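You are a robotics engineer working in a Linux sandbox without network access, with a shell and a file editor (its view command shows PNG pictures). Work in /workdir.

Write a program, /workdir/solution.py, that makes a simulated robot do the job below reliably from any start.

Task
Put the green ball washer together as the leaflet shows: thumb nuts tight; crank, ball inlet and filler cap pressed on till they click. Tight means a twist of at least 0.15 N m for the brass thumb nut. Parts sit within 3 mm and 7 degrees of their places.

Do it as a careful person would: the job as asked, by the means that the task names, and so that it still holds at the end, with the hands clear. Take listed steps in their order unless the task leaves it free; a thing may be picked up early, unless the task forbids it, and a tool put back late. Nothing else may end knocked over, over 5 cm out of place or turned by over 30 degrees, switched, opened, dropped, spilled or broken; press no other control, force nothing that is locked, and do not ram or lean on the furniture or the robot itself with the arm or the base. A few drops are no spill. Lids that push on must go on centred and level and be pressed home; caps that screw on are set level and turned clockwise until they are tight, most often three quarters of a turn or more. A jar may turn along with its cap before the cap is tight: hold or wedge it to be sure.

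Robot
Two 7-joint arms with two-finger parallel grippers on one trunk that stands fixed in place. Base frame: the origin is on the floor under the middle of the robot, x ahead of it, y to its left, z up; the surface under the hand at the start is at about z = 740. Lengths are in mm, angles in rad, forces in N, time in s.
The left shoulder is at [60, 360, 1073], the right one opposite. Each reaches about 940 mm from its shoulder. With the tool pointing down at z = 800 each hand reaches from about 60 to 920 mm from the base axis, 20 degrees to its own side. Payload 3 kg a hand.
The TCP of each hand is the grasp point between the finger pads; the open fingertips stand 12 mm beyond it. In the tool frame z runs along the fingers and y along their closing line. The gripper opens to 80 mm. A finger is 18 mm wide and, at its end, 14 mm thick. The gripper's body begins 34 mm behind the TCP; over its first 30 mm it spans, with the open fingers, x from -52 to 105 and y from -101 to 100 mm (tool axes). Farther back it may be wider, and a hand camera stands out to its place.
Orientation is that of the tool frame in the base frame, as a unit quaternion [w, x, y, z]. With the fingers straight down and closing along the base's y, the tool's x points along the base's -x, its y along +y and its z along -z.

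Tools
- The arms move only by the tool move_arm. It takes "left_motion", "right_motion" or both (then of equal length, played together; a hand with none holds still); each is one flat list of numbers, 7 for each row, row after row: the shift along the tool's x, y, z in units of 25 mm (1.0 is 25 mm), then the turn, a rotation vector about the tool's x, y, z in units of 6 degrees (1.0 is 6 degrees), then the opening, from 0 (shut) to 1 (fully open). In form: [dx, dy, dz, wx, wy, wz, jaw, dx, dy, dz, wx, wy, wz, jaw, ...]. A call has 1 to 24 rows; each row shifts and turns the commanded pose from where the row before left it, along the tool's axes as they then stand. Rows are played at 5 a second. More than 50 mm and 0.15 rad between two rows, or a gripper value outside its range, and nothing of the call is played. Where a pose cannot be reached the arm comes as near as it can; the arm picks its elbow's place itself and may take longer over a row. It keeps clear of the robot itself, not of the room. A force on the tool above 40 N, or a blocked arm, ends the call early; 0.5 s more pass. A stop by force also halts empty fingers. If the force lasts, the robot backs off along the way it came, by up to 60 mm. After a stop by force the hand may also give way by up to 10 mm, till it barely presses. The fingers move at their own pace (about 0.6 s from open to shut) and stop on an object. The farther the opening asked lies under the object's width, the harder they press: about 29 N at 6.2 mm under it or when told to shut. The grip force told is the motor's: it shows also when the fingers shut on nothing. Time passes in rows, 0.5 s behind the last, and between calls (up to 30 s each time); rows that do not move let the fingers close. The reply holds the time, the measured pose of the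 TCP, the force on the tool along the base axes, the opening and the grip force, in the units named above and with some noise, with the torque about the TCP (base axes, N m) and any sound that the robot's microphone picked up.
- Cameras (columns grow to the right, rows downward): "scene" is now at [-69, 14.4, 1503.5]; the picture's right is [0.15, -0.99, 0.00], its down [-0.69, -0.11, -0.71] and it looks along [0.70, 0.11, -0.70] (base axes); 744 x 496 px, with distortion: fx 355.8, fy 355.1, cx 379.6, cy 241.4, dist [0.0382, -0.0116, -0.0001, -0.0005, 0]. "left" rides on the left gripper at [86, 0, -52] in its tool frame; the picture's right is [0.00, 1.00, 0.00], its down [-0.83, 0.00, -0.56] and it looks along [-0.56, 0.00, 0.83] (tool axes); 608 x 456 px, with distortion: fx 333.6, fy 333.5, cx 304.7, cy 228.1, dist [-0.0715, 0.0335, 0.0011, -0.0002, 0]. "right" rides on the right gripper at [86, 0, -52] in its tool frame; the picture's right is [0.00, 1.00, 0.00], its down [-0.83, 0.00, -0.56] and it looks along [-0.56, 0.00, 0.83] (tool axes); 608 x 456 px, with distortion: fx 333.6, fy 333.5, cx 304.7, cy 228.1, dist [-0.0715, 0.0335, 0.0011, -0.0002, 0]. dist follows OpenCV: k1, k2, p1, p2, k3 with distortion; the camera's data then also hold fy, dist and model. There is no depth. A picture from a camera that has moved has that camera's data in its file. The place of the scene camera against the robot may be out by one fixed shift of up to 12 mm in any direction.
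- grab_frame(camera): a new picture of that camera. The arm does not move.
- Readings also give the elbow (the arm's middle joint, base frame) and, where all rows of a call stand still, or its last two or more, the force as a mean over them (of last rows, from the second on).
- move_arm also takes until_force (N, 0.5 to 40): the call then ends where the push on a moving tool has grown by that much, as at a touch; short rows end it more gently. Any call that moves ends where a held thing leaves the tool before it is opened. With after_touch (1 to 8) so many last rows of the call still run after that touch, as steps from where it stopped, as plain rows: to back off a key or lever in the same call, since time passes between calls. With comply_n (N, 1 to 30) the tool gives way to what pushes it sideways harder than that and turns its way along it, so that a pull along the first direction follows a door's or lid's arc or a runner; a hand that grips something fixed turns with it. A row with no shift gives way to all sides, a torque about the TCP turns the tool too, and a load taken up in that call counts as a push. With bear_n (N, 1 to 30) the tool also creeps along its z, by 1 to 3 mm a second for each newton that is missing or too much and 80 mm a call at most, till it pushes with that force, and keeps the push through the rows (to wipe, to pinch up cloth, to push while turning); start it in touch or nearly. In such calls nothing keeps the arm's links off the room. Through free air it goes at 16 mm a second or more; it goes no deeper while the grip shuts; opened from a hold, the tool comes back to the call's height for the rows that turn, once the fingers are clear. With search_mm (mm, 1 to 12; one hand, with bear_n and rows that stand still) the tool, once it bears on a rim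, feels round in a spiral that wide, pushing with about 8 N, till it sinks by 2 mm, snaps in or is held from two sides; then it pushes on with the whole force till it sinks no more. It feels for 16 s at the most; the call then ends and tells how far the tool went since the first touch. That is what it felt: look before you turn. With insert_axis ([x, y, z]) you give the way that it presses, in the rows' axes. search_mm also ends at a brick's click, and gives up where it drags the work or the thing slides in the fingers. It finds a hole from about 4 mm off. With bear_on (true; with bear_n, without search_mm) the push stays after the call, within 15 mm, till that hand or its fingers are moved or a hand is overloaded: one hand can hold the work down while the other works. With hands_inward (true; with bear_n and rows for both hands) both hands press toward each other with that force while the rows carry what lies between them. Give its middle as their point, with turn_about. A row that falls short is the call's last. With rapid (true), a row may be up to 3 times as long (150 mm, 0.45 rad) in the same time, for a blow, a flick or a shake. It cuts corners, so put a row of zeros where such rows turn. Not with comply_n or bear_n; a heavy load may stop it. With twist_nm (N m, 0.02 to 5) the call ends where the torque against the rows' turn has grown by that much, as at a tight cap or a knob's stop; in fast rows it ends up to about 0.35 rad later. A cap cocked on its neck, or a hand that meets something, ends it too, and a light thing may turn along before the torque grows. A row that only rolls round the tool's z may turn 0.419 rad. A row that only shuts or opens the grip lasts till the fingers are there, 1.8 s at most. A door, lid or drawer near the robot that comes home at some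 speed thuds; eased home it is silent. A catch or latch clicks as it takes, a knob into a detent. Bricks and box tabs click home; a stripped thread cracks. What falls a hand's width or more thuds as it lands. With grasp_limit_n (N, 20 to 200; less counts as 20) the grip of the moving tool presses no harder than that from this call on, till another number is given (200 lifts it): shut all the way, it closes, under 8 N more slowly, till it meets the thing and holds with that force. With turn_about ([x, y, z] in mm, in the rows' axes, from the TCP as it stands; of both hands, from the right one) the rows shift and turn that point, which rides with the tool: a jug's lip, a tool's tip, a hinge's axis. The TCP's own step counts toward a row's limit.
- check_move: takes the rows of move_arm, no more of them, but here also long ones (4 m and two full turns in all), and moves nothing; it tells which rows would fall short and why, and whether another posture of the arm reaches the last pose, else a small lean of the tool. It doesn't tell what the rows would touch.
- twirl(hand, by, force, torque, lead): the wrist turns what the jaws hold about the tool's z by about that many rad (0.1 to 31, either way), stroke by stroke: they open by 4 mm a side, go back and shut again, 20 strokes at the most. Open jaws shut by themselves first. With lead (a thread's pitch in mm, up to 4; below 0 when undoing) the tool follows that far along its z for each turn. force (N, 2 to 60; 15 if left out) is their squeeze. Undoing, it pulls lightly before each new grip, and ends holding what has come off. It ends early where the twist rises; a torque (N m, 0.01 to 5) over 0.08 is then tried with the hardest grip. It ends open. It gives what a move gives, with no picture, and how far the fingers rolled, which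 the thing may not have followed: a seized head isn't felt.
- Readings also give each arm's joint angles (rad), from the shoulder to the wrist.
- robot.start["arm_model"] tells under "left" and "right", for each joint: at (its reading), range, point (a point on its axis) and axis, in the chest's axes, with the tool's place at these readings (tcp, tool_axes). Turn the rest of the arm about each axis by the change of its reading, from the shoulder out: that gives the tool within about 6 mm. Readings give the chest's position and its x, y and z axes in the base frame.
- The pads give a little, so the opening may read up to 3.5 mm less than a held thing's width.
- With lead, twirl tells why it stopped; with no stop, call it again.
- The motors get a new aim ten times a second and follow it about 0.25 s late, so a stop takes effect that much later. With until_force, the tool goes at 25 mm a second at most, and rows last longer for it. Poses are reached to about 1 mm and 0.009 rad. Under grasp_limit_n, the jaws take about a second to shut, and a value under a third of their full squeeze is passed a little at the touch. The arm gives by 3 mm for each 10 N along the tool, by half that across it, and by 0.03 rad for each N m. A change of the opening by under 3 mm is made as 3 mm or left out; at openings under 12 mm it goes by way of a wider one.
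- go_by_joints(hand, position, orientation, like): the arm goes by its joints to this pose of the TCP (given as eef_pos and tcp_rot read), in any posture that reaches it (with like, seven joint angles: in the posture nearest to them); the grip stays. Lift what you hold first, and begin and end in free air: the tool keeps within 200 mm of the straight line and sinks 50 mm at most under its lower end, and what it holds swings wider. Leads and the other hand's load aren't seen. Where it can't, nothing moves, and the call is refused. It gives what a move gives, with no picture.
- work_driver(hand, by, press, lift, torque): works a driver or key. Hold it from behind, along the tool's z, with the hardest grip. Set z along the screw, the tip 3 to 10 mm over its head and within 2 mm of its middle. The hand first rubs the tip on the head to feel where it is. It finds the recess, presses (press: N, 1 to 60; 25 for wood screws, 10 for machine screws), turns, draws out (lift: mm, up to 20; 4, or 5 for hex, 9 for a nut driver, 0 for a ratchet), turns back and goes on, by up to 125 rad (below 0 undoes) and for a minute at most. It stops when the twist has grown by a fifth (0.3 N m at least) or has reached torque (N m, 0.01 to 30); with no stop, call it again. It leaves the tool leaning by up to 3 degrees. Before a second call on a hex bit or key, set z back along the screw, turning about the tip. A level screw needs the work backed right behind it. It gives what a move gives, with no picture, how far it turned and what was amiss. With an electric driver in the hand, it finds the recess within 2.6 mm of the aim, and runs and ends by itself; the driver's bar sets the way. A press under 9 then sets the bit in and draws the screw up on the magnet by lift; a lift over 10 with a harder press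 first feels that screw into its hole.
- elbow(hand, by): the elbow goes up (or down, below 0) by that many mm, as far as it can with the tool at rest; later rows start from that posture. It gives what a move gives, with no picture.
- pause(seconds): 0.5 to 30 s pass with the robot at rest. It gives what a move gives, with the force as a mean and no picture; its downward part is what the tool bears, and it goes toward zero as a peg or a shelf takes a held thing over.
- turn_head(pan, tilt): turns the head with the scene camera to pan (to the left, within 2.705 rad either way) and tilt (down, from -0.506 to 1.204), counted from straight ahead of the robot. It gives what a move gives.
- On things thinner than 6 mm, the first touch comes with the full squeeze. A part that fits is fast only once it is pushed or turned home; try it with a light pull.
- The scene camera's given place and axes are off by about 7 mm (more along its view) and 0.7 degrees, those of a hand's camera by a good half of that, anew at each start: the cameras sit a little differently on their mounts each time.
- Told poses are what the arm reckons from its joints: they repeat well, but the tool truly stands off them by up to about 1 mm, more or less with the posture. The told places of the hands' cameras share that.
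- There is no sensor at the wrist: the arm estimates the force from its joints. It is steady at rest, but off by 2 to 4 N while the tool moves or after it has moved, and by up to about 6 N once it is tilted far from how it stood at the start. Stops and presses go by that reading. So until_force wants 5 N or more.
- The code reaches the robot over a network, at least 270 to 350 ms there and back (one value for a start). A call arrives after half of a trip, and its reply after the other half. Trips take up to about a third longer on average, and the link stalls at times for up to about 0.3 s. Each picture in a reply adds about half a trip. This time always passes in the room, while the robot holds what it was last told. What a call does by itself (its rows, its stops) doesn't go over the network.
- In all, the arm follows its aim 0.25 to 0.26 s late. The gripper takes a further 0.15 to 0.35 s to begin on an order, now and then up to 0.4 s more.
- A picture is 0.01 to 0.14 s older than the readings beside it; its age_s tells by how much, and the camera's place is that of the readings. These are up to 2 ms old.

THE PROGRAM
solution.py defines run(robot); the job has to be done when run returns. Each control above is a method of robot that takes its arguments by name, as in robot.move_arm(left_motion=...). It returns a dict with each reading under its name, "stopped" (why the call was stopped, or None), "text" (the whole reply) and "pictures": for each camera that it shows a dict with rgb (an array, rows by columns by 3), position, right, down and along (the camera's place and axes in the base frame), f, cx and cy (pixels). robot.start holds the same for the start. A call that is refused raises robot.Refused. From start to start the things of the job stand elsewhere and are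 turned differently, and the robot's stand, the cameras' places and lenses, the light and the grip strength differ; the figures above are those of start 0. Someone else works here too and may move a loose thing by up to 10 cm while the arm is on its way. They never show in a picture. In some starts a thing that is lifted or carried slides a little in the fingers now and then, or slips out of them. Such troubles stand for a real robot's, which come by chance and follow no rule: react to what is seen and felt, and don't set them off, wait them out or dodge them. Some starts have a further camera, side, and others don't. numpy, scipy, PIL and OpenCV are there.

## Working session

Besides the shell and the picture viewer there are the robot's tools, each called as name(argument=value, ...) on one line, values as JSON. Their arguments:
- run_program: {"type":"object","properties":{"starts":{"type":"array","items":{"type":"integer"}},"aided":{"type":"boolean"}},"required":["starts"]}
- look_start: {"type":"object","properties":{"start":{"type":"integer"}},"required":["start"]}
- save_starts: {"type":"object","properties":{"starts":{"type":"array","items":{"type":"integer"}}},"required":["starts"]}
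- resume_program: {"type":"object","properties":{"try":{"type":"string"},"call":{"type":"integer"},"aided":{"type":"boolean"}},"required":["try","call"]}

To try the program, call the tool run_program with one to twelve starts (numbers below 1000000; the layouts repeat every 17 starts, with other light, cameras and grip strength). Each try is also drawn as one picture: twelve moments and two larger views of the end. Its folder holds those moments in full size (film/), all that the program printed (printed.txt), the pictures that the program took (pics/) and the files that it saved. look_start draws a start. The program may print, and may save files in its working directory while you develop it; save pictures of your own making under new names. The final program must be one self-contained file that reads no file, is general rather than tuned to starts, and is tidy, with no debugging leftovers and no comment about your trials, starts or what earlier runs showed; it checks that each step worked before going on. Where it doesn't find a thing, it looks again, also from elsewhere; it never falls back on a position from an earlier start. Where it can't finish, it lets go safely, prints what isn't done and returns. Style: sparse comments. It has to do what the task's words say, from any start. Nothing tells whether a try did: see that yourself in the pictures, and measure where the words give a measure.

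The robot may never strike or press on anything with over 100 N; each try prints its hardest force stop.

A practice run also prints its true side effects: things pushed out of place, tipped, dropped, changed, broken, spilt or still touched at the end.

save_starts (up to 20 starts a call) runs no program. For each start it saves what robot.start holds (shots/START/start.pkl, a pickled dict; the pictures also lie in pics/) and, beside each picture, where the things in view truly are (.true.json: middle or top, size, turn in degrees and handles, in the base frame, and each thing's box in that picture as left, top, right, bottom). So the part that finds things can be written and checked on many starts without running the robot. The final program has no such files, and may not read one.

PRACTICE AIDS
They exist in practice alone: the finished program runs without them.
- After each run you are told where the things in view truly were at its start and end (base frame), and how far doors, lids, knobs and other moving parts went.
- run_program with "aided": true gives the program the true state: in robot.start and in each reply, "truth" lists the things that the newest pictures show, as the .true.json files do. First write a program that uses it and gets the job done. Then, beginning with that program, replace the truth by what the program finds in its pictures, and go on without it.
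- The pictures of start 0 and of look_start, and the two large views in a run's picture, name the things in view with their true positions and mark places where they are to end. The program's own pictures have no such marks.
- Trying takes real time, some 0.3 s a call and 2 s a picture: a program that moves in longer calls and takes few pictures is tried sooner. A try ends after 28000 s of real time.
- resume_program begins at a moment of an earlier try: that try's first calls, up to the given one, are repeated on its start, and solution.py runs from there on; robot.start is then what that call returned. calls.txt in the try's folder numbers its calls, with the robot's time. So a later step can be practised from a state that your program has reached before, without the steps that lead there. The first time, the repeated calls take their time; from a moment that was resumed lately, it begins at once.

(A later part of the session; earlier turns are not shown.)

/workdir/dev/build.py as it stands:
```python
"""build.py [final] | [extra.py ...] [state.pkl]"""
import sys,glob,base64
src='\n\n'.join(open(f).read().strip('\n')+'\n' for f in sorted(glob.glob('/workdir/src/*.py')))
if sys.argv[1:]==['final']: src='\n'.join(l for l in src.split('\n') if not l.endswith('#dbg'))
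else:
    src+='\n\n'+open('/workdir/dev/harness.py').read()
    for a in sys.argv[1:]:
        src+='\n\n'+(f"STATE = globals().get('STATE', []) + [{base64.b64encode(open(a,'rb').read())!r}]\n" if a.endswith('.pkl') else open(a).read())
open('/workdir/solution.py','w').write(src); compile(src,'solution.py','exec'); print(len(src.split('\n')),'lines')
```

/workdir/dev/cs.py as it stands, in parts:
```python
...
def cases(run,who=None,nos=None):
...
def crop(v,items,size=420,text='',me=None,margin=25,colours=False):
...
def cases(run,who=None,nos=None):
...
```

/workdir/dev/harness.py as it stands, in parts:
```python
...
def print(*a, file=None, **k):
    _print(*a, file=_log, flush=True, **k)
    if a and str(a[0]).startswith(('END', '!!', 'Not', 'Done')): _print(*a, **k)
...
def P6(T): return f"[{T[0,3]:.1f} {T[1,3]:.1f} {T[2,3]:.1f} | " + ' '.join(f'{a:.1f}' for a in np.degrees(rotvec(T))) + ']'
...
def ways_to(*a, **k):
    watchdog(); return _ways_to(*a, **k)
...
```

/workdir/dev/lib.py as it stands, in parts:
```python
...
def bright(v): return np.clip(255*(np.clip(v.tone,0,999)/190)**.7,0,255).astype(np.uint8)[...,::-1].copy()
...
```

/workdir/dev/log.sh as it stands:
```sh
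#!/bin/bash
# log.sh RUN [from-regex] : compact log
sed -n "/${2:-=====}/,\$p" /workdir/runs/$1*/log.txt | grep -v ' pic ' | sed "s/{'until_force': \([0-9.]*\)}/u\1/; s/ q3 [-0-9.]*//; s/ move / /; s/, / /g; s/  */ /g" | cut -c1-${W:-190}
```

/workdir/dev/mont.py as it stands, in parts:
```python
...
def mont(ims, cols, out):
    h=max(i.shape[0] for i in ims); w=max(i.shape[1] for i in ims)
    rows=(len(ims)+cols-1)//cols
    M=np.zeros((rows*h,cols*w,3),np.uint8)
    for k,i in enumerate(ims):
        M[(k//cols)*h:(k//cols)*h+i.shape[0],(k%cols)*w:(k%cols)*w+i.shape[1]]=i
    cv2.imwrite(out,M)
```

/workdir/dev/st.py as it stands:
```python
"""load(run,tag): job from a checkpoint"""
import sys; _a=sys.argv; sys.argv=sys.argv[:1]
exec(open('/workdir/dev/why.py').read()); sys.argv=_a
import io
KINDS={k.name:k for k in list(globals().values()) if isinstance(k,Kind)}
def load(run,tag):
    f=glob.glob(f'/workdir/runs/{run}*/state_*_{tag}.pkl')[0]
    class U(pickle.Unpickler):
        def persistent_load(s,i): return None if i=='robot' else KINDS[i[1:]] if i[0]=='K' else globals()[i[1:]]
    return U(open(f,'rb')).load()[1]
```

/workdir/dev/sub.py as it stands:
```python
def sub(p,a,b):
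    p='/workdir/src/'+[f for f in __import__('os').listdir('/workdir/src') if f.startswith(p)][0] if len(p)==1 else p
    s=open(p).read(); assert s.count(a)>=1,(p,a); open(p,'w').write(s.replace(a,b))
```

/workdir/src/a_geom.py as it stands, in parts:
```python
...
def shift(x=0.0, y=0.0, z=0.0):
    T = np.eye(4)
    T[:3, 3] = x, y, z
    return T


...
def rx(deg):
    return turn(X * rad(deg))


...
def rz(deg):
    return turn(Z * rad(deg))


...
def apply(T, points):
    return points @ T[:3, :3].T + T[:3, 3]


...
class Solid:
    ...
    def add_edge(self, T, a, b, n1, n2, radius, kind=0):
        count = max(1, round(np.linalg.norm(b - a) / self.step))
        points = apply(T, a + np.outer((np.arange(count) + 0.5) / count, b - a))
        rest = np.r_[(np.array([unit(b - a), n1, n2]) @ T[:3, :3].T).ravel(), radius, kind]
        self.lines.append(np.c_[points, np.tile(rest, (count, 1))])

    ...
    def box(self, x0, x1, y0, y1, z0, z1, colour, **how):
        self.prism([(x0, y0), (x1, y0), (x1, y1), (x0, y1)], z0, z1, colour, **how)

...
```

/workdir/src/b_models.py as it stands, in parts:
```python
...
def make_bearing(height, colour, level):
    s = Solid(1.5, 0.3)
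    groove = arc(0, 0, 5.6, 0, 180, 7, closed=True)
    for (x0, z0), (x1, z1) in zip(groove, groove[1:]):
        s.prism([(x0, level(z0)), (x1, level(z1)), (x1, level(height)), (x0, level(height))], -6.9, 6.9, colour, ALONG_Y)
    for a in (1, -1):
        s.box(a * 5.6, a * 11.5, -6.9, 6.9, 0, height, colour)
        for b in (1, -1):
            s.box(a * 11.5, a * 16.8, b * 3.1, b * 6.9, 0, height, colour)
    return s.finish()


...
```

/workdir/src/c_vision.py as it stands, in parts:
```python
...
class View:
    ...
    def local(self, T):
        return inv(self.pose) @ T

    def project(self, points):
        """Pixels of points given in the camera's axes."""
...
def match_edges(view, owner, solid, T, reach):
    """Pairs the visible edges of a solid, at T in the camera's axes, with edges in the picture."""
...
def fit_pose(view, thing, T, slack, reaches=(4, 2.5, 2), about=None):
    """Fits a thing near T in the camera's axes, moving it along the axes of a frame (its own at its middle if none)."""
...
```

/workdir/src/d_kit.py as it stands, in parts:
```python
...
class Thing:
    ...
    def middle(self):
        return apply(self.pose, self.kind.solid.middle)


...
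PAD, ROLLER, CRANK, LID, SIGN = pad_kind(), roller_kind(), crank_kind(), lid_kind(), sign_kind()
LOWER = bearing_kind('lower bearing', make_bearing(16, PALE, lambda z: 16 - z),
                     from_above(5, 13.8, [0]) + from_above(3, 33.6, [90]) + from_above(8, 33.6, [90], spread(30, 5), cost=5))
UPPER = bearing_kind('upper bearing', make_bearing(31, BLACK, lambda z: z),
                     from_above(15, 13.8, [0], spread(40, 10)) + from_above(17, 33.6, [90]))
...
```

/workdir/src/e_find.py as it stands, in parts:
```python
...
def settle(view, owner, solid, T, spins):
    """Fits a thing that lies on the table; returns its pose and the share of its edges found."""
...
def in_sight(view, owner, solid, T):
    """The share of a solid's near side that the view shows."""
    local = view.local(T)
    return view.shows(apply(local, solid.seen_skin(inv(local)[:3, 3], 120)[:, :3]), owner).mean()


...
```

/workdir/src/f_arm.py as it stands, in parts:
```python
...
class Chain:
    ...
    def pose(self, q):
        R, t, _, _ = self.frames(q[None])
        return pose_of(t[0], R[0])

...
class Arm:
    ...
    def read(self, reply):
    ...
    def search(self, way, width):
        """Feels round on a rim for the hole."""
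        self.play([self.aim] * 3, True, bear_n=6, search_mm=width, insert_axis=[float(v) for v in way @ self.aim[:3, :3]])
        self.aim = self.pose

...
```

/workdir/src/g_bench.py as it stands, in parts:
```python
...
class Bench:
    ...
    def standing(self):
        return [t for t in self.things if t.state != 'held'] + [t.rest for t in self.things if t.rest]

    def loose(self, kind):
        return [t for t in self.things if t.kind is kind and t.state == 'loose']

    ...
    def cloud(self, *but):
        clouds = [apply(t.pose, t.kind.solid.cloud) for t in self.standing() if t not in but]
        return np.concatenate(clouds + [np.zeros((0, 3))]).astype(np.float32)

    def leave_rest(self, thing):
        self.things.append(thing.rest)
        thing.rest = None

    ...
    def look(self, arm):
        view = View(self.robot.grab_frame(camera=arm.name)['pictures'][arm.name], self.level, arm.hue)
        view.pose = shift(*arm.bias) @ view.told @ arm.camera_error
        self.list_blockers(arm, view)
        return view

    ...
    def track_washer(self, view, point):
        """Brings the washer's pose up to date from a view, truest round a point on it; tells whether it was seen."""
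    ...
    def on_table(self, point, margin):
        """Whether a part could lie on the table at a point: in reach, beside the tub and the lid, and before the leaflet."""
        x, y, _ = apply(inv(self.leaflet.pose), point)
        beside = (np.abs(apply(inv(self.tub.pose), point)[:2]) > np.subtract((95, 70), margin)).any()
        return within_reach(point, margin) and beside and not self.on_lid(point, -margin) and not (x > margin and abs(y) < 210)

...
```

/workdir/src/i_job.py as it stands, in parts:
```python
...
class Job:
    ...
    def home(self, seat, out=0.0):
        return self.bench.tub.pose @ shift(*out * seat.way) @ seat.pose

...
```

```bash
cd /workdir; export OMP_NUM_THREADS=1 OPENBLAS_NUM_THREADS=1; cp -r src src_bak9; cat > /tmp/e.py <<'E'
exec(open('/workdir/dev/sub.py').read())
sub('b',"""        s.box(a * 5.6, a * 11.5, -6.9, 6.9, 0, height, colour)
""","""        s.box(a * 5.6, a * 11.5, -6.9, 6.9, 0, height, colour)
        rim = np.array([a * 5.6, 0, level(0)])
        s.add_edge(np.eye(4), rim - 6.9 * Y, rim + 6.9 * Y, -a * X, (level(0) - level(1)) * Z, s.bevel, kind=2)
""")
E
python3 /tmp/e.py; python3 dev/build.py; cat dev/why.py | head -30; cat > /tmp/a.py <<'E'
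exec(open('/workdir/dev/cs.py').read())
def support(view,owner,solid,T):
    p,target,n,clear,w=match_edges(view,owner,solid,T,2)
    miss=((view.project(apply(T,p))-target)*n).sum(1)
    return w@(2*np.minimum(1,2*clear)*(np.abs(miss)<1)-1), w.sum()
ims=[]
for run in ('034_start149','034_start158'):
  for st,no,who,job,arm,seat in cases(run,['observe']):
    b=job.bench
    if not b.upset: continue
    v=b.look(arm)
    for t in b.loose(LOWER)+b.loose(UPPER):
        r=np.linalg.norm(t.middle-v.pose[:3,3])
        if t.kind in b.upset and r<200 and in_sight(v,t,t.kind.solid,t.pose)>.7:
            s=t.kind.solid; F=shift(*s.middle)@rx(180)@shift(*-s.middle); o=[]
            for P in (t.pose,t.pose@F):
                P,sh=settle(v,t,s,P,True); o.append((P,sh,*support(v,t,s,v.local(P))))
            print(st,no,t.kind.name,np.round(t.pose[2,:3]),round(r),[np.round(k[1:],2) for k in o])
            ims.append(crop(v,[(s,v.local(o[0][0]))],260,f'{st} {no} {o[0][2]:.0f} vs {o[1][2]:.0f}',t,12))
mont(ims[:20],5,'/workdir/v/a.png')
E
python3 /tmp/a.py
```

```text
2384 lines
import sys; sys.argv=sys.argv[:1]
exec(open('/workdir/dev/tp.py').read())
def why(thing,grips,top=12):
    k=thing.kind; cloud=b.cloud(thing); print(k.name,P6(thing.pose)); res=[]
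    tools=[(g,thing.pose@T@g.pose) for g in grips for T in k.alike]; tools=[(g,T) for g,T in tools if T[2,2]<-.5 and abs(T[2,1])<.3]
    for arm in b.arms:
        q,c=arm.chain.solve([T for g,T in tools]); c2=arm.chain.solve([shift(z=90)@T for g,T in tools])[1]
        for (g,T),qq,c,c2 in zip(tools,q,c,c2):
            if np.isfinite(c):
                h=bare_hand(round(g.width+12)); gaps={t.kind.name:round(float(h.clearance(T,apply(t.pose,t.kind.solid.cloud),0,12)),1) for t in b.standing() if t is not thing}
                res.append((min(gaps.values()),arm.name,round(c,1),round(c2,1),g.width,P6(T@DOWN),{a:v for a,v in gaps.items() if v<12},'table',round(apply(T,h.corners)[:,2].min()-740,1),'wrist',round(min(99,arm.chain.clearance(qq,cloud)))))
    for r in sorted(res,key=lambda r:-r[0])[:top]: print('  ',*r)
    print(len(res),'reachable')
149 100 lower bearing [0. 0. 1.] 166 [array([  0.96, 113.51, 118.21]), array([  0.96, 101.22, 105.92])]
149 103 lower bearing [0. 0. 1.] 173 [array([  0.95, 109.03, 117.62]), array([  0.94,  98.37, 106.11])]
149 121 lower bearing [ 0.  0. -1.] 196 [array([ 0.98, 78.85, 78.85]), array([ 0.98, 94.07, 94.07])]
149 135 lower bearing [-1.  0.  0.] 134 [array([  0.76,  70.59, 132.21]), array([  0.79,  67.36, 114.28])]
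149 150 lower bearing [0. 0. 1.] 167 [array([  0.74,  59.86, 117.03]), array([  0.88,  80.67, 101.66])]
149 153 lower bearing [ 0.  0. -1.] 189 [array([ 0.98, 80.  , 80.  ]), array([ 0.81, 61.7 , 95.45])]
149 170 lower bearing [-1.  0.  0.] 139 [array([  0.87,  99.82, 129.28]), array([  0.84,  83.79, 117.78])]
149 183 lower bearing [0. 0. 1.] 166 [array([  0.91, 100.52, 118.91]), array([  0.91,  90.28, 106.62])]
149 186 lower bearing [ 0.  0. -1.] 195 [array([ 0.98, 82.27, 82.27]), array([ 0.98, 97.46, 97.46])]
149 200 lower bearing [-1.  0.  0.] 134 [array([  0.76,  66.19, 124.93]), array([  0.84,  79.58, 113.8 ])]
149 217 lower bearing [0. 0. 1.] 166 [array([  0.8 ,  74.68, 118.25]), array([  0.93,  95.2 , 106.46])]
149 220 lower bearing [ 0.  0. -1.] 189 [array([ 0.98, 80.01, 80.01]), array([ 0.81, 61.74, 95.46])]
158 185 upper bearing [0. 1. 0.] 177 [array([  0.86,  93.31, 123.16]), array([  0.74,  58.7 , 118.23])]
158 199 upper bearing [ 0. -1.  0.] 144 [array([  0.88, 115.05, 146.97]), array([  0.68,  58.2 , 157.34])]
158 214 upper bearing [0. 0. 1.] 156 [array([  0.89, 106.18, 130.69]), array([  0.79,  85.95, 142.78])]
158 217 upper bearing [ 0.  0. -1.] 179 [array([ 0.79, 58.73, 97.53]), array([ 0.94, 74.29, 80.2 ])]
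158 231 upper bearing [1. 0. 0.] 191 [array([ 0.97, 88.38, 89.36]), array([ 0.97, 88.39, 89.36])]
158 233 upper bearing [-1.  0.  0.] 169 [array([  0.93, 121.55, 138.28]), array([  0.83, 104.06, 150.09])]
158 247 upper bearing [-1.  0.  0.] 191 [array([ 0.97, 88.56, 89.43]), array([ 0.97, 88.56, 89.43])]
158 250 upper bearing [-1.  0.  0.] 168 [array([  0.81,  96.37, 150.83]), array([  0.91, 116.41, 138.79])]
158 263 upper bearing [1. 0. 0.] 191 [array([ 0.97, 88.53, 89.41]), array([ 0.97, 88.53, 89.41])]
158 265 upper bearing [-1.  0.  0.] 167 [array([  0.93, 122.19, 138.73]), array([  0.83, 103.05, 150.74])]
158 278 upper bearing [1. 0. 0.] 190 [array([ 0.86, 67.91, 89.39]), array([ 0.86, 67.91, 89.39])]
```

View /workdir/v/a.png

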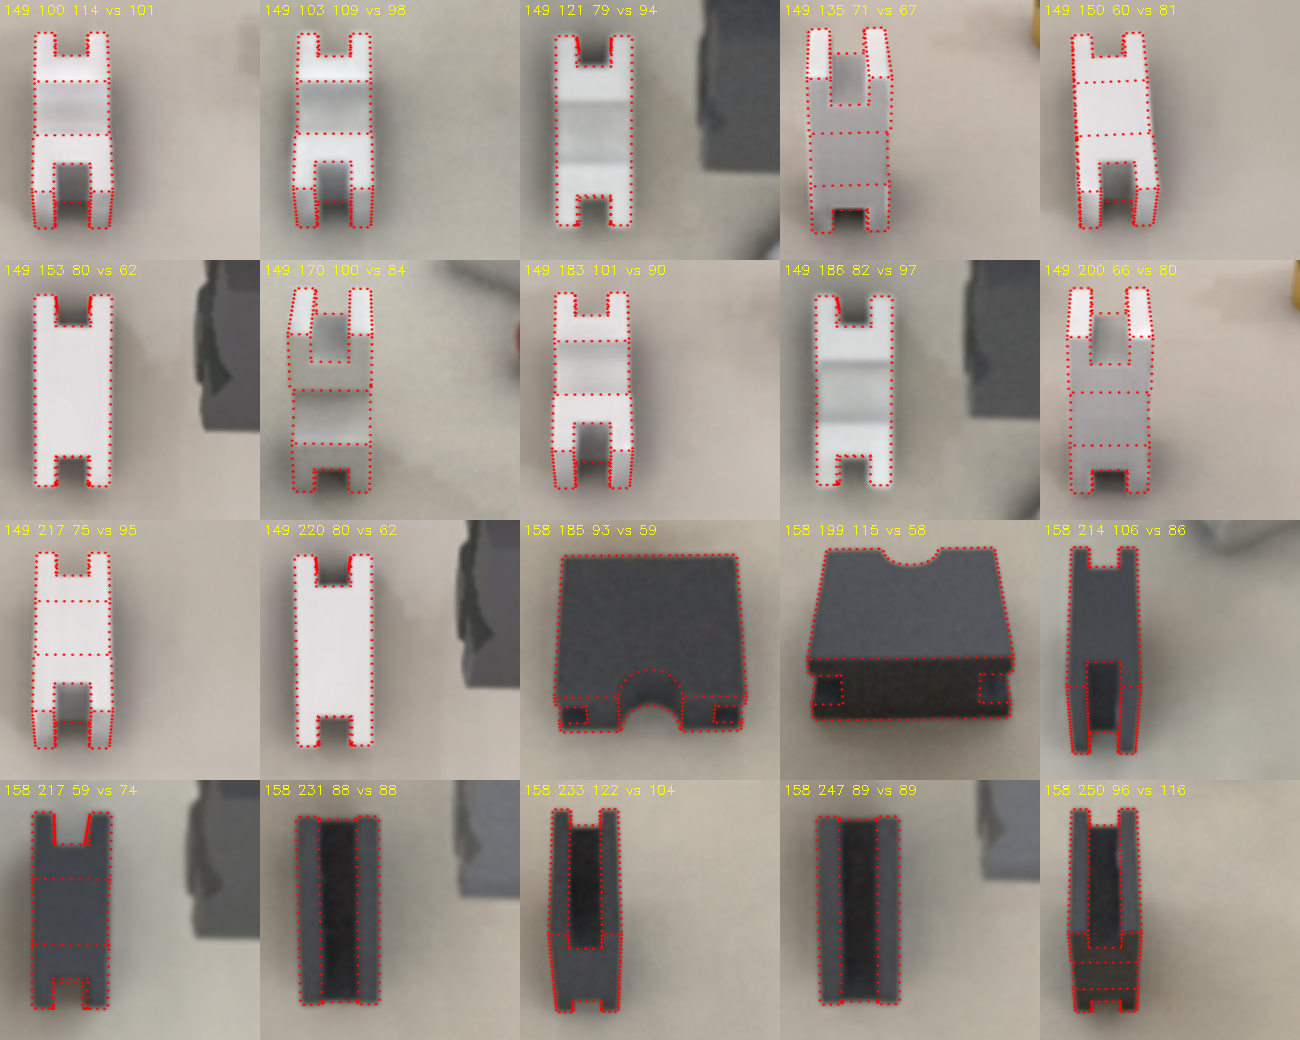

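```bash
cd /workdir; export OMP_NUM_THREADS=1 OPENBLAS_NUM_THREADS=1; cat > /tmp/a.py <<'E'
exec(open('/workdir/dev/cs.py').read())
from collections import defaultdict
def support(view,owner,solid,T):
    p,target,n,clear,w=match_edges(view,owner,solid,T,2)
    miss=((view.project(apply(T,p))-target)*n).sum(1)
    return w@(2*np.minimum(1,2*clear)*(np.abs(miss)<1)-1), w.sum()
R=defaultdict(list)
for st,no,who,job,arm,seat in cases('034',['observe','inspect']):
    b=job.bench
    if who=='observe' and (b.upset or not b.loose(UPPER)): continue
    if who=='inspect' and seat.kind not in (LOWER,UPPER): continue
    v=b.look(arm)
    if who=='inspect':
        b.track_washer(v,seat.pose[:3,3]); t=seat.thing; s=t.kind.solid
        T,sh=max((fit_pose(v,t,v.local(job.home(seat,o)),(.5,.5,3,1,1,1),(5,3,2)) for o in (0,4)),key=lambda f:f[1]); L=[(t,T)]
    else:
        L=[]
        for t in b.loose(LOWER)+b.loose(UPPER):
            if np.linalg.norm(t.middle-v.pose[:3,3])<330 and in_sight(v,t,t.kind.solid,t.pose)>.7:
                P,sh=settle(v,t,t.kind.solid,t.pose,True)
                if sh>.5: L.append((t,v.local(P)))
    for t,T in L:
        s=t.kind.solid; F=shift(*s.middle)@rx(180)@shift(*-s.middle)
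        a,w=support(v,t,s,T); c,w2=support(v,t,s,T@F)
        R[who,t.kind.name,np.linalg.norm(T[:3,3])<210].append(((a-c)/max(w,w2,1),st,no))
for k,r in sorted(R.items()):
    r.sort(); print(k,len(r),np.percentile([x[0] for x in r],[0,5,25,50,75]).round(2),[(round(x[0],2),*x[1:]) for x in r[:4]])
E
python3 /tmp/a.py 2>&1 | grep -v washer
```

```text
('inspect', 'lower bearing', np.True_) 21 [-0.04 -0.02  0.    0.02  0.04] [(np.float64(-0.04), 138, 160), (np.float64(-0.02), 145, 91), (np.float64(-0.0), 158, 125), (np.float64(-0.0), 138, 125)]
('inspect', 'upper bearing', np.True_) 17 [0.14 0.15 0.18 0.19 0.2 ] [(np.float64(0.14), 156, 182), (np.float64(0.15), 151, 193), (np.float64(0.15), 138, 230), (np.float64(0.16), 131, 224)]
('observe', 'lower bearing', np.False_) 25 [0.08 0.1  0.16 0.19 0.27] [(np.float64(0.08), 153, 74), (np.float64(0.1), 153, 82), (np.float64(0.11), 138, 33), (np.float64(0.13), 154, 19)]
('observe', 'lower bearing', np.True_) 46 [-0.01  0.09  0.1   0.14  0.24] [(np.float64(-0.01), 138, 144), (np.float64(0.08), 131, 90), (np.float64(0.09), 133, 106), (np.float64(0.09), 145, 72)]
('observe', 'upper bearing', np.False_) 44 [0.07 0.16 0.2  0.25 0.3 ] [(np.float64(0.07), 140, 108), (np.float64(0.15), 140, 81), (np.float64(0.15), 133, 97), (np.float64(0.16), 138, 108)]
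('observe', 'upper bearing', np.True_) 39 [0.12 0.13 0.14 0.19 0.23] [(np.float64(0.12), 133, 169), (np.float64(0.13), 156, 162), (np.float64(0.13), 131, 188), (np.float64(0.13), 140, 154)]
```

```bash
cd /workdir; export OMP_NUM_THREADS=1 OPENBLAS_NUM_THREADS=1; python3 - <<'E'
import glob,re
for f in sorted(glob.glob('runs/03[1-4]*/log.txt')):
    L=open(f).readlines(); sec=None
    for i,l in enumerate(L):
        if l.startswith('====='): sec=l[6:].strip()
        if l.startswith('PLAN'): plan=l
        if l.startswith('Trouble') and 'slipped' in l:
            mv=[x for x in L[i-3:i] if ' move ' in x][-1]
            pos=re.search(r'\[(.*?)\]',mv)[1]; pl=re.search(r'tool \[(\S+ \S+).*-> \[(\S+ \S+)',plan)
            rest=L[i+1:]; end=next((k for k,x in enumerate(rest) if x.startswith('=====')),None)
            sp=next((x.strip()[5:60] for x in rest[:end] if 'spot' in x and sec.split()[-1] in x),'-')
            print(f.split('/')[1][:3],f.split('start')[1][:3],sec,'|',pl[1],'->',pl[2],'| at',pos,'|',sp,'| plans',sum(x.startswith('PLAN') for x in rest[:end]),'OK' if end is not None else L[-2][:30].strip())
E
```

```text
031 115 left lower bearing | 713.1 -145.9 -> 719.6 102.2 | at 721.4, 102.0, 884.2 | lower bearing [561.  178.4 747.5] up [0 1 0] yaw -87 0. | plans 0 spot lower bearing [ 650.
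031 118 left upper bearing | 700.9 -280.0 -> 718.8 102.7 | at 700.3, -274.8, 900.4 | upper bearing [ 672.6 -269.7  747.5] up [0 1 0] yaw -13 | plans 2 OK
031 118 near left thumb nut | 660.0 112.8 -> 642.7 112.2 | at 661.7, 112.6, 930.0 | thumb nut [636.8  -2.4 851.4] up [0 0 1] yaw 0 0.76+0.8 | plans 7 Not fitted ['near left thumb n
031 118 near left thumb nut | 636.8 -2.4 -> 642.7 112.2 | at 636.2, -3.2, 915.4 | thumb nut [620.1 116.1 751.6] up [-1  0  0] yaw 171 0.4 | plans 6 Not fitted ['near left thumb n
031 119 near brush pad | 906.9 281.9 -> 638.8 50.2 | at 815.3, 202.3, 930.2 | brush pad [906.6 146.3 749.6] up [-1  0  0] yaw 168 0.9 | plans 0 Not fitted ['near brush pad',
031 120 far left thumb nut | 553.6 -290.2 -> 792.4 114.6 | at 631.4, -156.2, 901.2 | thumb nut [ 606.3 -200.5  746.4] up [0 0 1] yaw 0 0.70+ | plans 1 OK
031 121 left upper bearing | 664.5 -166.7 -> 719.5 102.1 | at 679.1, -102.9, 885.2 | upper bearing [ 670.6 -147.3  756.1] up [0 0 1] yaw 136 | plans 1 OK
031 121 lid | 652.6 236.6 -> 726.3 49.6 | at 648.1, 237.0, 854.3 | lid [647.6 238.8 753.1] up [0 0 1] yaw -4 0.87+0.90 vis | plans 2 OK
031 121 lid | 653.6 238.4 -> 726.3 49.6 | at 654.2, 238.8, 831.1 | lid [647.2 238.3 753.1] up [0 0 1] yaw -3 0.87+0.91 vis | plans 1 OK
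031 122 far right thumb nut | 780.1 100.3 -> 794.4 -10.7 | at 780.3, 98.1, 912.7 | thumb nut [779.7 101.  851.7] up [0 0 1] yaw 0 0.76+0.8 | plans 9 Not fitted ['far right thumb n
031 122 far right thumb nut | 779.7 101.0 -> 794.4 -10.7 | at 779.5, 98.8, 915.3 | thumb nut [779.  101.9 851.7] up [0 0 1] yaw 0 0.76+0.8 | plans 8 Not fitted ['far right thumb n
031 122 far right thumb nut | 777.9 100.1 -> 794.4 -10.7 | at 779.9, 102.0, 905.2 | thumb nut [755.4 -18.  851.7] up [0 0 1] yaw -0 0.83+0. | plans 6 Not fitted ['far right thumb n
031 122 far right thumb nut | 755.4 -18.0 -> 794.4 -10.7 | at 755.0, -18.2, 909.0 | thumb nut [754.3 -18.1 851.7] up [0 0 1] yaw 0 0.82+0.9 | plans 5 Not fitted ['far right thumb n
031 122 far right thumb nut | 754.3 -18.1 -> 794.4 -10.7 | at 755.7, -16.5, 910.5 | thumb nut [755.3 -17.3 851.7] up [0 0 1] yaw 0 0.82+0.9 | plans 4 Not fitted ['far right thumb n
031 122 far right thumb nut | 755.3 -17.3 -> 794.4 -10.7 | at 756.1, -15.2, 910.0 | thumb nut [757.6 -14.4 851.7] up [0 0 1] yaw 0 0.82+0.9 | plans 3 Not fitted ['far right thumb n
031 122 far right thumb nut | 757.6 -14.4 -> 794.4 -10.7 | at 758.6, -13.1, 911.9 | thumb nut [758.6 -13.2 851.7] up [0 0 1] yaw 0 0.84+0.9 | plans 2 Not fitted ['far right thumb n
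031 122 far right thumb nut | 758.6 -13.2 -> 794.4 -10.7 | at 759.3, -12.8, 911.5 | thumb nut [758.6 -12.9 851.7] up [0 0 1] yaw -0 0.83+0. | plans 1 Not fitted ['far right thumb n
031 122 far right thumb nut | 758.6 -12.9 -> 794.4 -10.7 | at 759.7, -10.9, 911.3 | - | plans 0 Not fitted ['far right thumb n
031 125 ball inlet | 558.7 384.8 -> 675.4 49.1 | at 604.7, 251.1, 914.5 | ball inlet [597.8 379.7 755.3] up [ 0  0 -1] yaw 0 0.84 | plans 4 OK
031 127 near left thumb nut | 547.9 -146.1 -> 644.5 113.1 | at 547.8, -145.0, 803.2 | thumb nut [ 548.2 -147.8  746.9] up [0 0 1] yaw -0 0.72 | plans 1 OK
031 127 far left thumb nut | 579.4 -280.5 -> 794.5 112.7 | at 677.5, -101.6, 900.5 | thumb nut [643.6 -13.8 851.7] up [0 0 1] yaw -0 0.91+0. | plans 11 Not fitted ['far left thumb nu
031 127 far left thumb nut | 643.6 -13.8 -> 794.5 112.7 | at 643.7, -12.6, 892.5 | thumb nut [642.8 -12.1 851.7] up [0 0 1] yaw 0 0.86+0.8 | plans 10 Not fitted ['far left thumb nu
031 127 far left thumb nut | 642.8 -12.1 -> 794.5 112.7 | at 642.7, -12.4, 888.9 | thumb nut [641.4 -10.7 851.7] up [0 0 1] yaw 0 0.85+0.8 | plans 9 Not fitted ['far left thumb nu
031 127 far left thumb nut | 641.4 -10.7 -> 794.5 112.7 | at 641.8, -11.0, 890.3 | thumb nut [641.2 -10.4 851.7] up [0 0 1] yaw -0 0.86+0. | plans 8 Not fitted ['far left thumb nu
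031 127 far left thumb nut | 641.2 -10.4 -> 794.5 112.7 | at 641.8, -10.6, 888.8 | thumb nut [641.2 -10.4 851.7] up [0 0 1] yaw -0 0.85+0. | plans 7 Not fitted ['far left thumb nu
031 127 far left thumb nut | 641.2 -10.4 -> 794.5 112.7 | at 642.2, -10.7, 890.2 | thumb nut [641.1 -10.3 851.7] up [0 0 1] yaw -0 0.85+0. | plans 6 Not fitted ['far left thumb nu
031 127 far left thumb nut | 641.1 -10.3 -> 794.5 112.7 | at 641.4, -10.7, 889.2 | thumb nut [641.8 -10.8 851.7] up [0 0 1] yaw 0 0.85+0.8 | plans 5 Not fitted ['far left thumb nu
031 127 far left thumb nut | 641.8 -10.8 -> 794.5 112.7 | at 643.6, -11.1, 887.1 | thumb nut [641.2 -10.9 851.7] up [0 0 1] yaw -0 0.85+0. | plans 4 Not fitted ['far left thumb nu
031 127 far left thumb nut | 641.2 -10.9 -> 794.5 112.7 | at 642.5, -10.9, 890.9 | thumb nut [641.8 -11.5 851.7] up [0 0 1] yaw -0 0.86+0. | plans 3 Not fitted ['far left thumb nu
031 127 far left thumb nut | 641.8 -11.5 -> 794.5 112.7 | at 642.7, -12.2, 889.0 | thumb nut [641.8 -11.2 851.7] up [0 0 1] yaw -0 0.86+0. | plans 2 Not fitted ['far left thumb nu
031 127 far left thumb nut | 641.8 -11.2 -> 794.5 112.7 | at 641.8, -11.9, 892.7 | thumb nut [641.7 -11.2 851.7] up [0 0 1] yaw -0 0.85+0. | plans 1 Not fitted ['far left thumb nu
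031 127 far left thumb nut | 641.7 -11.2 -> 794.5 112.7 | at 642.3, -11.1, 891.3 | - | plans 0 Not fitted ['far left thumb nu
032 113 far left thumb nut | 534.8 -147.9 -> 794.7 111.9 | at 627.2, -55.9, 900.2 | thumb nut [596.7 -87.7 746.8] up [0 0 1] yaw 0 0.70+0.9 | plans 1 OK
032 114 near brush pad | 893.5 255.9 -> 638.8 150.2 | at 817.3, 249.6, 960.0 | brush pad [740.  476.6 749. ] up [1 0 0] yaw 52 0.45+0. | plans 3 OK
032 114 left lower bearing | 856.6 33.1 -> 694.3 495.3 | at 757.4, 313.5, 899.7 | lower bearing [760.2 305.8 753. ] up [0 0 1] yaw 118 0. | plans 1 OK
032 116 crank | 606.8 -58.6 -> 761.1 41.3 | at 608.2, -60.5, 799.9 | crank [580.3 -54.2 751. ] up [1 0 0] yaw -3 0.86+0.80 v | plans 1 OK
032 128 near brush pad | 780.2 276.3 -> 638.8 151.2 | at 638.2, 244.6, 930.1 | brush pad [641.4 239.4 770.1] up [0 0 1] yaw -105 0.81+ | plans 3 OK
032 128 crank | 549.6 95.5 -> 752.0 -83.4 | at 550.2, 94.8, 816.9 | crank [558.2  78.6 750.1] up [1 0 0] yaw -1 0.89+0.81 v | plans 14 Not fitted ['crank', 'lid', 'n
032 128 crank | 651.8 -33.8 -> 754.7 43.0 | at 674.1, 41.4, 918.1 | crank [690.7  62.  750.1] up [1 0 0] yaw -1 0.79+0.90 v | plans 6 Not fitted ['crank', 'lid', 'n
032 129 near brush pad | 874.6 176.5 -> 638.6 48.5 | at 821.4, 167.7, 930.1 | brush pad [803.9 200.7 749.5] up [1 0 0] yaw -10 0.96+0 | plans 2 OK
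033 144 signtest | 804.4 403.7 -> 726.0 49.6 | at 736.0, 88.1, 939.7 | - | plans 0 Not fitted ['right upper beari
033 146 signtest | 800.1 419.2 -> 726.0 50.3 | at 748.1, 155.7, 926.6 | - | plans 0 Not fitted ['right upper beari
034 138 far right thumb nut | 638.2 -265.1 -> 796.1 -11.5 | at 636.5, -267.1, 887.3 | thumb nut [ 629.1 -268.7  746.6] up [0 0 1] yaw 0 0.69+ | plans 1 OK
034 149 right lower bearing | 556.1 -107.6 -> 720.4 -2.2 | at 556.7, -106.8, 833.9 | lower bearing [ 557.8 -107.3  747.9] up [0 0 1] yaw 136 | plans 2 OK
034 153 near left thumb nut | 562.4 -157.4 -> 643.8 113.2 | at 561.7, -157.7, 841.2 | thumb nut [ 562.3 -172.2  746.7] up [0 0 1] yaw 0 0.74+ | plans 1 OK
034 153 far right thumb nut | 585.8 -248.3 -> 796.3 -9.5 | at 583.7, -248.6, 779.2 | thumb nut [ 584.2 -248.8  746.7] up [0 0 1] yaw -0 0.73 | plans 1 OK
034 154 far brush pad | 884.9 293.0 -> 801.2 50.2 | at 846.6, 183.0, 945.3 | brush pad [881.1 403.8 749.6] up [-1  0  0] yaw 97 0.84 | plans 1 OK
034 158 left upper bearing | 783.7 -234.6 -> 718.3 103.5 | at 615.4, -57.3, 899.1 | upper bearing [ 775.  -235.2  747.4] up [0 1 0] yaw 74  | plans 13 Not fitted ['left upper bearin
```

```bash
cd /workdir; W=190 dev/log.sh 034_start154 | grep -v "^ fit\|^ washer" | tail -75 | cut -c1-170
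```

```text
===== far brush pad
PLAN far brush pad 0.5s cost 11.9 left w50 tool [884.9 293.0 801.2 | 2.1 -19.9 12.2] -> [801.2 50.2 839.7 | 0.0 -20.0 0.0]
 #39 102s l n11 [884.9 293.3 846.6] F[-0.2 -0.6 -0.1] o62.1 g0.0 
 spot brush pad [877.7 290.9 770.4] up [0 0 1] yaw 12 0.94+0.98 vis 1.00 range 137 
 observe 0.3s +brush pad 
 #41 104s l n1 [884.7 293.0 846.7] F[-0.9 -0.5 -0.5] o62.1 g0.1 
 #42 106s l n10 [884.1 292.5 800.3] F[0.1 -0.1 -0.4] o62.1 g0.1 u10 
 #43 109s l n1 [884.1 292.8 800.2] F[0.2 0.1 -0.2] o49.0 g44.6 
 #45 112s l n10 [884.0 292.3 870.8] F[1.6 -0.4 -2.1] o49.0 g44.8 
 #47 116s l n17 [846.6 183.0 945.3] F[-1.0 0.6 -0.9] o0.0 g34.7 heard: thud stopped in row 12 (left hand): the held thing left the tool; the commanded pose is now the mea
Trouble: the brush pad slipped out of the fingers.
 #48 118s l n5 [846.4 183.3 975.0] F[0.6 0.5 -1.1] o0.0 g34.3 
 #49 120s l n5 [776.9 179.9 908.0] F[0.7 -0.9 0.3] o80.0 g0.1 
 spot brush pad [881.1 403.8 749.6] up [-1 0 0] yaw 97 0.84+0.66 vis 0.90 range 364 next [-1 0 0] 0.82+0.47
 observe 0.7s pad0.6 +brush pad 
PLAN far brush pad 0.4s cost 13.5 left w50 tool [883.0 168.4 801.2 | -1.1 -20.0 -6.2] -> [801.2 50.2 839.7 | 0.0 -20.0 0.0]
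 #51 124s l n6 [882.9 168.2 846.5] F[0.0 0.6 -0.6] o62.1 g0.1 
 spot brush pad [876.3 169. 770.4] up [0 0 1] yaw -6 0.94+0.96 vis 1.00 range 138 
 observe 0.9s +brush pad 
 #53 126s l n1 [883.8 168.5 846.1] F[-0.4 0.0 0.4] o62.1 g0.1 
 #54 129s l n10 [882.6 168.6 801.4] F[1.1 -1.5 0.4] o62.1 g0.1 u10 
 #55 131s l n1 [882.7 168.7 801.6] F[1.1 -1.5 0.4] o49.0 g44.7 
 #57 134s l n10 [882.4 168.9 870.9] F[0.0 -0.6 -1.0] o48.6 g44.8 
 SLID [0.1 0.2 0.7 | 0.1 -7.9 0.1] 1.56 first 1.85
 #59 139s l n13 [804.0 50.3 930.5] F[1.2 0.2 -1.3] o48.6 g45.1 
 #60 141s l n5 [804.6 50.2 910.2] F[0.4 0.1 0.2] o48.6 g44.6 u12.0 
 SLID [0.5 -0.0 -11.3 | 0.2 2.3 0.0] 1.87 first 1.85
 #62 143s l n3 [801.9 50.0 922.0] F[1.2 0.3 -0.3] o48.6 g44.9 
 #64 145s l n2 [801.9 50.0 914.8] F[0.1 0.7 0.1] o48.6 g44.3 
 #65 149s l n15 [802.4 49.4 856.5] F[0.6 -0.3 -0.6] o48.6 g45.2 u8 
 rise 6.0 left 6.5
 #66 150s l n1 [802.4 49.4 856.8] F[0.6 -0.2 -0.4] o55.7 g0.0 
 #67 153s l n10 [801.9 50.1 937.8] F[-0.1 -0.5 -0.3] o55.7 g0.1 
 seated 1.92 [0.4 -0.6 0.9 | -0.0 -0.3 0.5] False [0.88 0.75 0.84 0.69]
===== near brush pad
PLAN near brush pad 0.8s NONE
PLAN near brush pad 0.7s NONE
PLAN near brush pad 0.7s NONE
PLAN near brush pad 0.8s NONE
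 #69 161s l n13 [856.5 401.5 859.0] F[0.6 -1.3 0.6] o79.7 g0.1 
 spot brush pad [881. 400.8 749.6] up [-1 0 0] yaw 104 0.76+0.71 vis 0.73 range 201 next [1 0 0] 0.70+0.64
 observe 1.1s sign0.5 pad3.0 
PLAN near brush pad 0.8s NONE
PLAN near brush pad 0.7s NONE
PLAN near brush pad 0.7s NONE
PLAN near brush pad 0.9s NONE
!! Stuck there is no way to bring the brush pad to its seat
 #71 170s l n18 [429.9 470.5 1018.9] F[1.9 0.2 -0.7] o79.7 g0.2 
Not fitted ['near brush pad' 'right lower bearing' 'left lower bearing' 'roller' 'right upper bearing' 'left upper bearing' 'crank' 'lid' 'near right thumb nut' 'near lef
END calls 71 robot time 170 real 230 cpu 29
```

```bash
cd /workdir; export OMP_NUM_THREADS=1 OPENBLAS_NUM_THREADS=1; cat > /tmp/a.py <<'E'
exec(open('/workdir/dev/cs.py').read())
ims=[]
for st,no,who,job,arm,seat in cases('034_start154',['observe'],[50,70]):
    b=job.bench; v=b.look(arm); ims.append(bright(v)[::-1,::-1].copy())
for t in b.standing(): print(t.kind.name,P6(t.pose))
why(b.loose(PAD)[0],PAD.grips+PAD.spare+PAD.skewed,8)
mont(ims,2,'/workdir/v/a.png')
E
python3 /tmp/a.py; ls runs/034_start154/film
```

```text
tub [719 50 741|0 0 0]
leaflet [919 133 741|0 0 1]
crank [561 -91 751|-23 -88 -23]
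thumb nut [587 -208 741|0 0 -0]
thumb nut [554 -290 741|0 0 0]
thumb nut [633 -199 741|0 0 0]
thumb nut [765 -218 741|0 0 0]
upper bearing [764 -254 741|0 0 -2]
upper bearing [660 -265 741|0 0 144]
lower bearing [686 -185 741|0 0 12]
lower bearing [659 -81 741|0 0 28]
roller [840 -213 773|0 0 3]
lid [694 253 741|0 0 -2]
ball inlet [620 387 741|0 0 -0]
filler cap [734 405 741|0 0 -0]
sign [824 430 746|0 0 29]
brush pad [885 374 743|-74 66 74]
brush pad [801 50 779|0 0 0]
cradle [840 -213 741|0 0 3]
stand [824 430 741|0 0 29]
brush pad [885 374 743|-74 66 74]
   1.9 left 13.7 5.7 65.55116025277165 [881 404 759|-0 -8 -1] {'sign': 1.9} table 5.6 wrist 86
   1.5 left 13.7 5.7 59.600000000000016 [881 404 759|0 -8 7] {'sign': 1.5} table 5.6 wrist 85
   0.5 left 14.5 6.2 65.55116025277165 [881 404 759|1 -8 14] {'sign': 0.5} table 5.6 wrist 83
   0.0 left 9.3 15.2 65.55116025277167 [881 404 761|-73 0 164] {'sign': 0.0, 'stand': 0.0} table 5.6 wrist -6
   0.0 left 11.6 9.9 65.55116025277167 [881 404 761|-49 0 172] {'sign': 0.0, 'stand': 9.7} table 5.6 wrist 33
   0.0 left 7.5 7.1 65.55116025277167 [881 404 760|-37 0 175] {'sign': 0.0} table 5.6 wrist 99
   0.0 left 6.0 5.9 65.55116025277167 [881 404 760|-25 0 178] {'sign': 0.0} table 5.6 wrist 99
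   0.0 left 16.1 8.1 65.55116025277167 [881 404 759|-13 0 179] {'sign': 0.0} table 5.6 wrist 86
35 reachable
00_0s.png
01_6s.png
02_31s.png
03_44s.png
04_55s.png
05_70s.png
06_88s.png
07_102s.png
08_116s.png
09_131s.png
10_161s.png
11_170s.png
```

View /workdir/v/a.png

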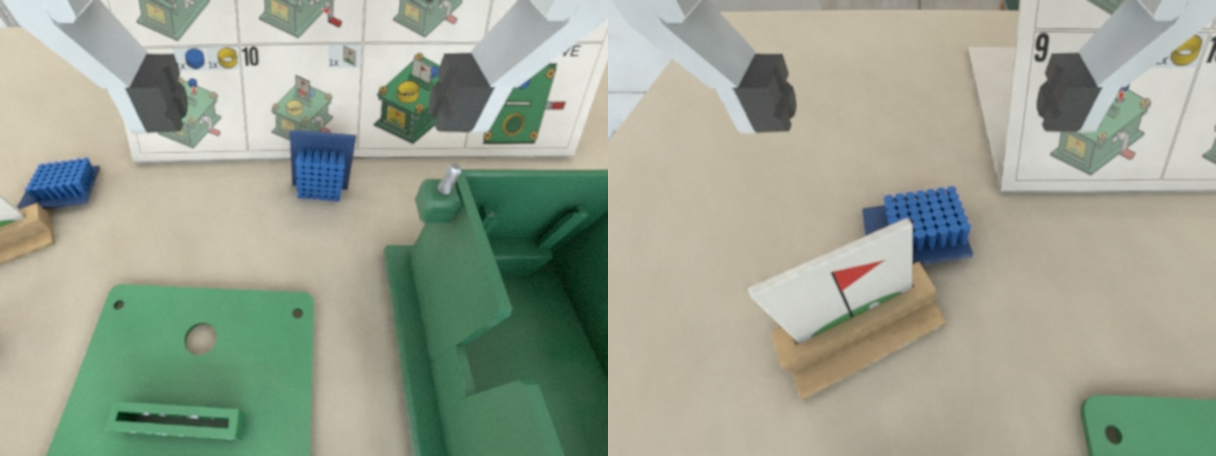

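```bash
cd /workdir; export OMP_NUM_THREADS=1 OPENBLAS_NUM_THREADS=1; cat > dev/mc.py <<'E'
"""drops(seed,n): random dropped-part states"""
exec(open('/workdir/dev/st.py').read())
import time
def drops(seed,n,kinds=None):
    rng=np.random.default_rng(seed)
    files=[f for f in sorted(glob.glob('/workdir/runs/03[24]*/state_*.pkl')) if '034' in f.split('/')[3]]
    while n:
        f=files[rng.integers(len(files))]; run=f.split('/')[3]; tag=f.split('_')[-1][:-4]
        job=load(run,tag); b=job.bench; seat=next((s for s in job.seats if not s.done),None)
        if seat is None or seat.kind is LID or kinds and seat.kind not in kinds or not b.loose(seat.kind): continue
        k=seat.kind; L=b.loose(k); t=L[rng.integers(len(L))]
        if t.rest: b.leave_rest(t)
        home=t.middle; cloud=b.cloud(t); tree=cKDTree(cloud)
        for _ in range(50):
            stands=[s for s in k.stands if s.rest is None]; s=stands[rng.integers(len(stands))]
            xy=home[:2]+rng.normal(size=2)*(15,45,70)[rng.integers(3)]
            P=shift(*xy,b.level)@rz(rng.uniform(0,360))@shift(*-apply(s.pose,k.solid.middle)[:2])@s.pose
            if b.on_table(np.r_[xy,b.level],0) and tree.query(apply(P,k.solid.cloud))[0].min()>2.5: break
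        else: continue
        t.pose=P; b.things=[u for u in b.things if u is t or u.kind is not k or u.state!='loose']; n-=1
        yield run[-3:],job,seat,t
E
cat > /tmp/a.py <<'E'
exec(open('/workdir/dev/mc.py').read())
C=Counter(); N=Counter()
for st,job,seat,t in drops(1,260):
    b=job.bench; k=t.kind
    here=ways_to(b,k,t.pose,b.cloud(t),[*k.grips,*k.spare,*k.skewed]); N[k.name]+=1
    if not here:
        C[k.name]+=1; near=min(((cKDTree(apply(u.pose,u.kind.solid.cloud)).query(apply(t.pose,k.solid.cloud))[0].min(),u.kind.name) for u in b.standing() if u is not t))
        print(st,k.name,t.middle.round(),t.pose[2,:3].round(),near[1],round(near[0]),flush=True)
print({k:f'{C[k]}/{N[k]}' for k in N})
E
time python3 /tmp/a.py
```

```text
154 brush pad [894. 388. 750.] [-1.  0.  0.] stand 5
130 brush pad [857. 103. 750.] [1. 0. 0.] tub 6
131 brush pad [874. 216. 750.] [-1.  0.  0.] tub 25
145 sign [928. 493. 742.] [-1.  0.  0.] leaflet 3
140 thumb nut [812. -48. 752.] [-1.  0.  0.] tub 14
131 lower bearing [920.  32. 758.] [-1.  0.  0.] leaflet 27
156 sign [946. 309. 742.] [-1.  0.  0.] stand 4
138 lower bearing [901. -73. 757.] [-1.  0.  0.] leaflet 13
133 lower bearing [819.  36. 748.] [0. 1. 0.] tub 32
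140 roller [ 974. -174.  766.] [0. 0. 1.] leaflet 17
131 sign [951. 418. 743.] [1. 0. 0.] leaflet 17
153 sign [727. 418. 743.] [1. 0. 0.] stand 22
140 roller [ 958. -230.  766.] [0. 0. 1.] cradle 20
158 brush pad [859.  74. 749.] [1. 0. 0.] tub 7
154 brush pad [963. 397. 750.] [-1.  0.  0.] leaflet 39
131 lower bearing [870.  45. 749.] [0. 0. 1.] tub 50
131 lower bearing [898.  -7. 749.] [ 0.  0. -1.] leaflet 44
138 lower bearing [857. -13. 749.] [ 0.  0. -1.] tub 21
154 brush pad [913. 410. 750.] [1. 0. 0.] stand 23
145 roller [965.  19. 766.] [0. 0. 1.] leaflet 6
130 lower bearing [853. -46. 749.] [0. 0. 1.] tub 25
131 lower bearing [885.   3. 749.] [ 0.  0. -1.] roller 48
133 sign [849. 493. 743.] [1. 0. 0.] stand 21
138 sign [956. 515. 743.] [1. 0. 0.] stand 52
138 sign [951. 463. 743.] [-1.  0.  0.] stand 3
131 lower bearing [887.  53. 749.] [ 0.  0. -1.] leaflet 51
138 sign [939. 340. 743.] [-1.  0.  0.] stand 6
{'upper bearing': '0/16', 'thumb nut': '1/68', 'roller': '3/23', 'lower bearing': '9/51', 'crank': '0/15', 'brush pad': '6/40', 'ball inlet': '0/17', 'sign': '8/17', 'filler cap': '0/13'}
real	5m28.346s
user	5m20.614s
sys	0m0.353s
```

```bash
cd /workdir; for s in 144 146; do W=200 dev/log.sh 033_start$s "signtest" | cut -c1-190 | tail -22; done
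```

```text
===== signtest
PLAN sign 0.2s cost 0.4 left w60 tool [804.4 403.7 807.8 | 0.0 -0.0 1.6] -> [726.0 49.6 907.6 | -0.0 -0.0 -0.0]
 #134 308s r n23 [430.1 -469.9 1021.5] F[-0.6 0.5 0.6] o50.0 g0.0 
 #135 312s l n15 [803.3 402.8 851.6] F[-0.8 -0.1 0.3] o71.5 g0.0 
 spot sign [805.6 404.1 780.8] up [0 0 1] yaw 2 0.51+0.63 vis 1.00 range 158 next [0 0 1] 0.42+0.60
 observe 0.6s sign1.3 
 #137 315s l n1 [806.3 404.0 851.9] F[-0.4 0.1 0.4] o71.5 g0.0 
 #138 317s l n9 [806.0 403.9 806.9] F[0.6 0.5 1.6] o71.5 g0.1 u10 
 #139 319s l n1 [806.0 403.8 807.0] F[0.5 0.6 1.6] o59.6 g40.7 
 fit sign [-0.9 0.1 -0.0 | 0.0 -0.2 0.0] share 0.43 like 0.58
 #141 323s l n10 [805.6 403.9 876.8] F[-0.2 0.6 -0.3] o60.1 g41.2 
 fit sign [0.3 0.1 -0.0 | 0.2 -0.6 -0.1] share 0.56 like 0.55
 #143 327s l n13 [736.0 88.1 939.7] F[-0.1 0.5 -0.5] o0.0 g21.3 heard: thud stopped in row 11 (left hand): the held thing left the tool; the commanded pose is now the measured one
Trouble: the sign slipped out of the fingers.
 #144 329s l n5 [735.5 88.3 969.6] F[-0.5 0.0 0.0] o0.0 g21.7 
 #145 334s l n19 [429.0 469.8 1020.7] F[-0.8 0.0 0.6] o0.0 g20.9 
Not fitted ['right upper bearing' 'left upper bearing' 'crank' 'lid' 'near right thumb nut' 'near left thumb nut' 'far left thumb nut' 'far right thumb nut' 'filler cap' 'ball inlet' 'sign']
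END calls 145 robot time 334 real 459 cpu 29
===== signtest
PLAN sign 0.2s cost 0.6 left w60 tool [800.1 419.2 807.0 | 0.0 -0.0 22.0] -> [726.0 50.3 906.8 | 0.0 -0.0 0.3]
 #148 361s r n23 [430.7 -470.3 1020.4] F[0.4 -0.2 -1.2] o49.9 g0.1 
 #149 365s l n15 [799.3 418.8 850.7] F[-1.4 1.3 1.5] o71.6 g0.0 
 observe 0.1s sign0.8 
 #151 367s l n1 [801.4 419.9 851.8] F[0.4 -0.7 2.5] o71.6 g0.0 
 #152 370s l n9 [801.6 419.6 806.6] F[-0.1 -0.6 2.2] o71.6 g0.0 u10 
 #153 372s l n1 [801.6 419.7 806.6] F[-0.2 -0.5 2.0] o59.8 g34.0 
 fit sign [-0.0 0.2 -0.0 | 0.1 -0.3 0.0] share 0.65 like 0.91
 #155 375s l n10 [801.2 418.9 876.5] F[-0.3 0.6 0.2] o60.1 g33.5 
 fit sign [0.2 0.0 -0.0 | 0.1 -0.4 -0.1] share 0.66 like 0.85
 #157 379s l n14 [748.1 155.7 926.6] F[0.6 1.2 0.8] o0.0 g25.0 heard: thud stopped in row 10 (left hand): the held thing left the tool; the commanded pose is now the measured one
Trouble: the sign slipped out of the fingers.
 #158 380s l n5 [747.6 156.1 956.9] F[-1.0 0.6 -0.7] o0.0 g24.7 
 #159 385s l n18 [430.1 470.2 1018.9] F[-0.3 -0.6 0.7] o0.0 g24.7 
Not fitted ['right upper bearing' 'left upper bearing' 'crank' 'lid' 'near right thumb nut' 'near left thumb nut' 'far left thumb nut' 'far right thumb nut' 'filler cap' 'ball inlet' 'sign']
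END calls 159 robot time 385 real 523 cpu 44
```

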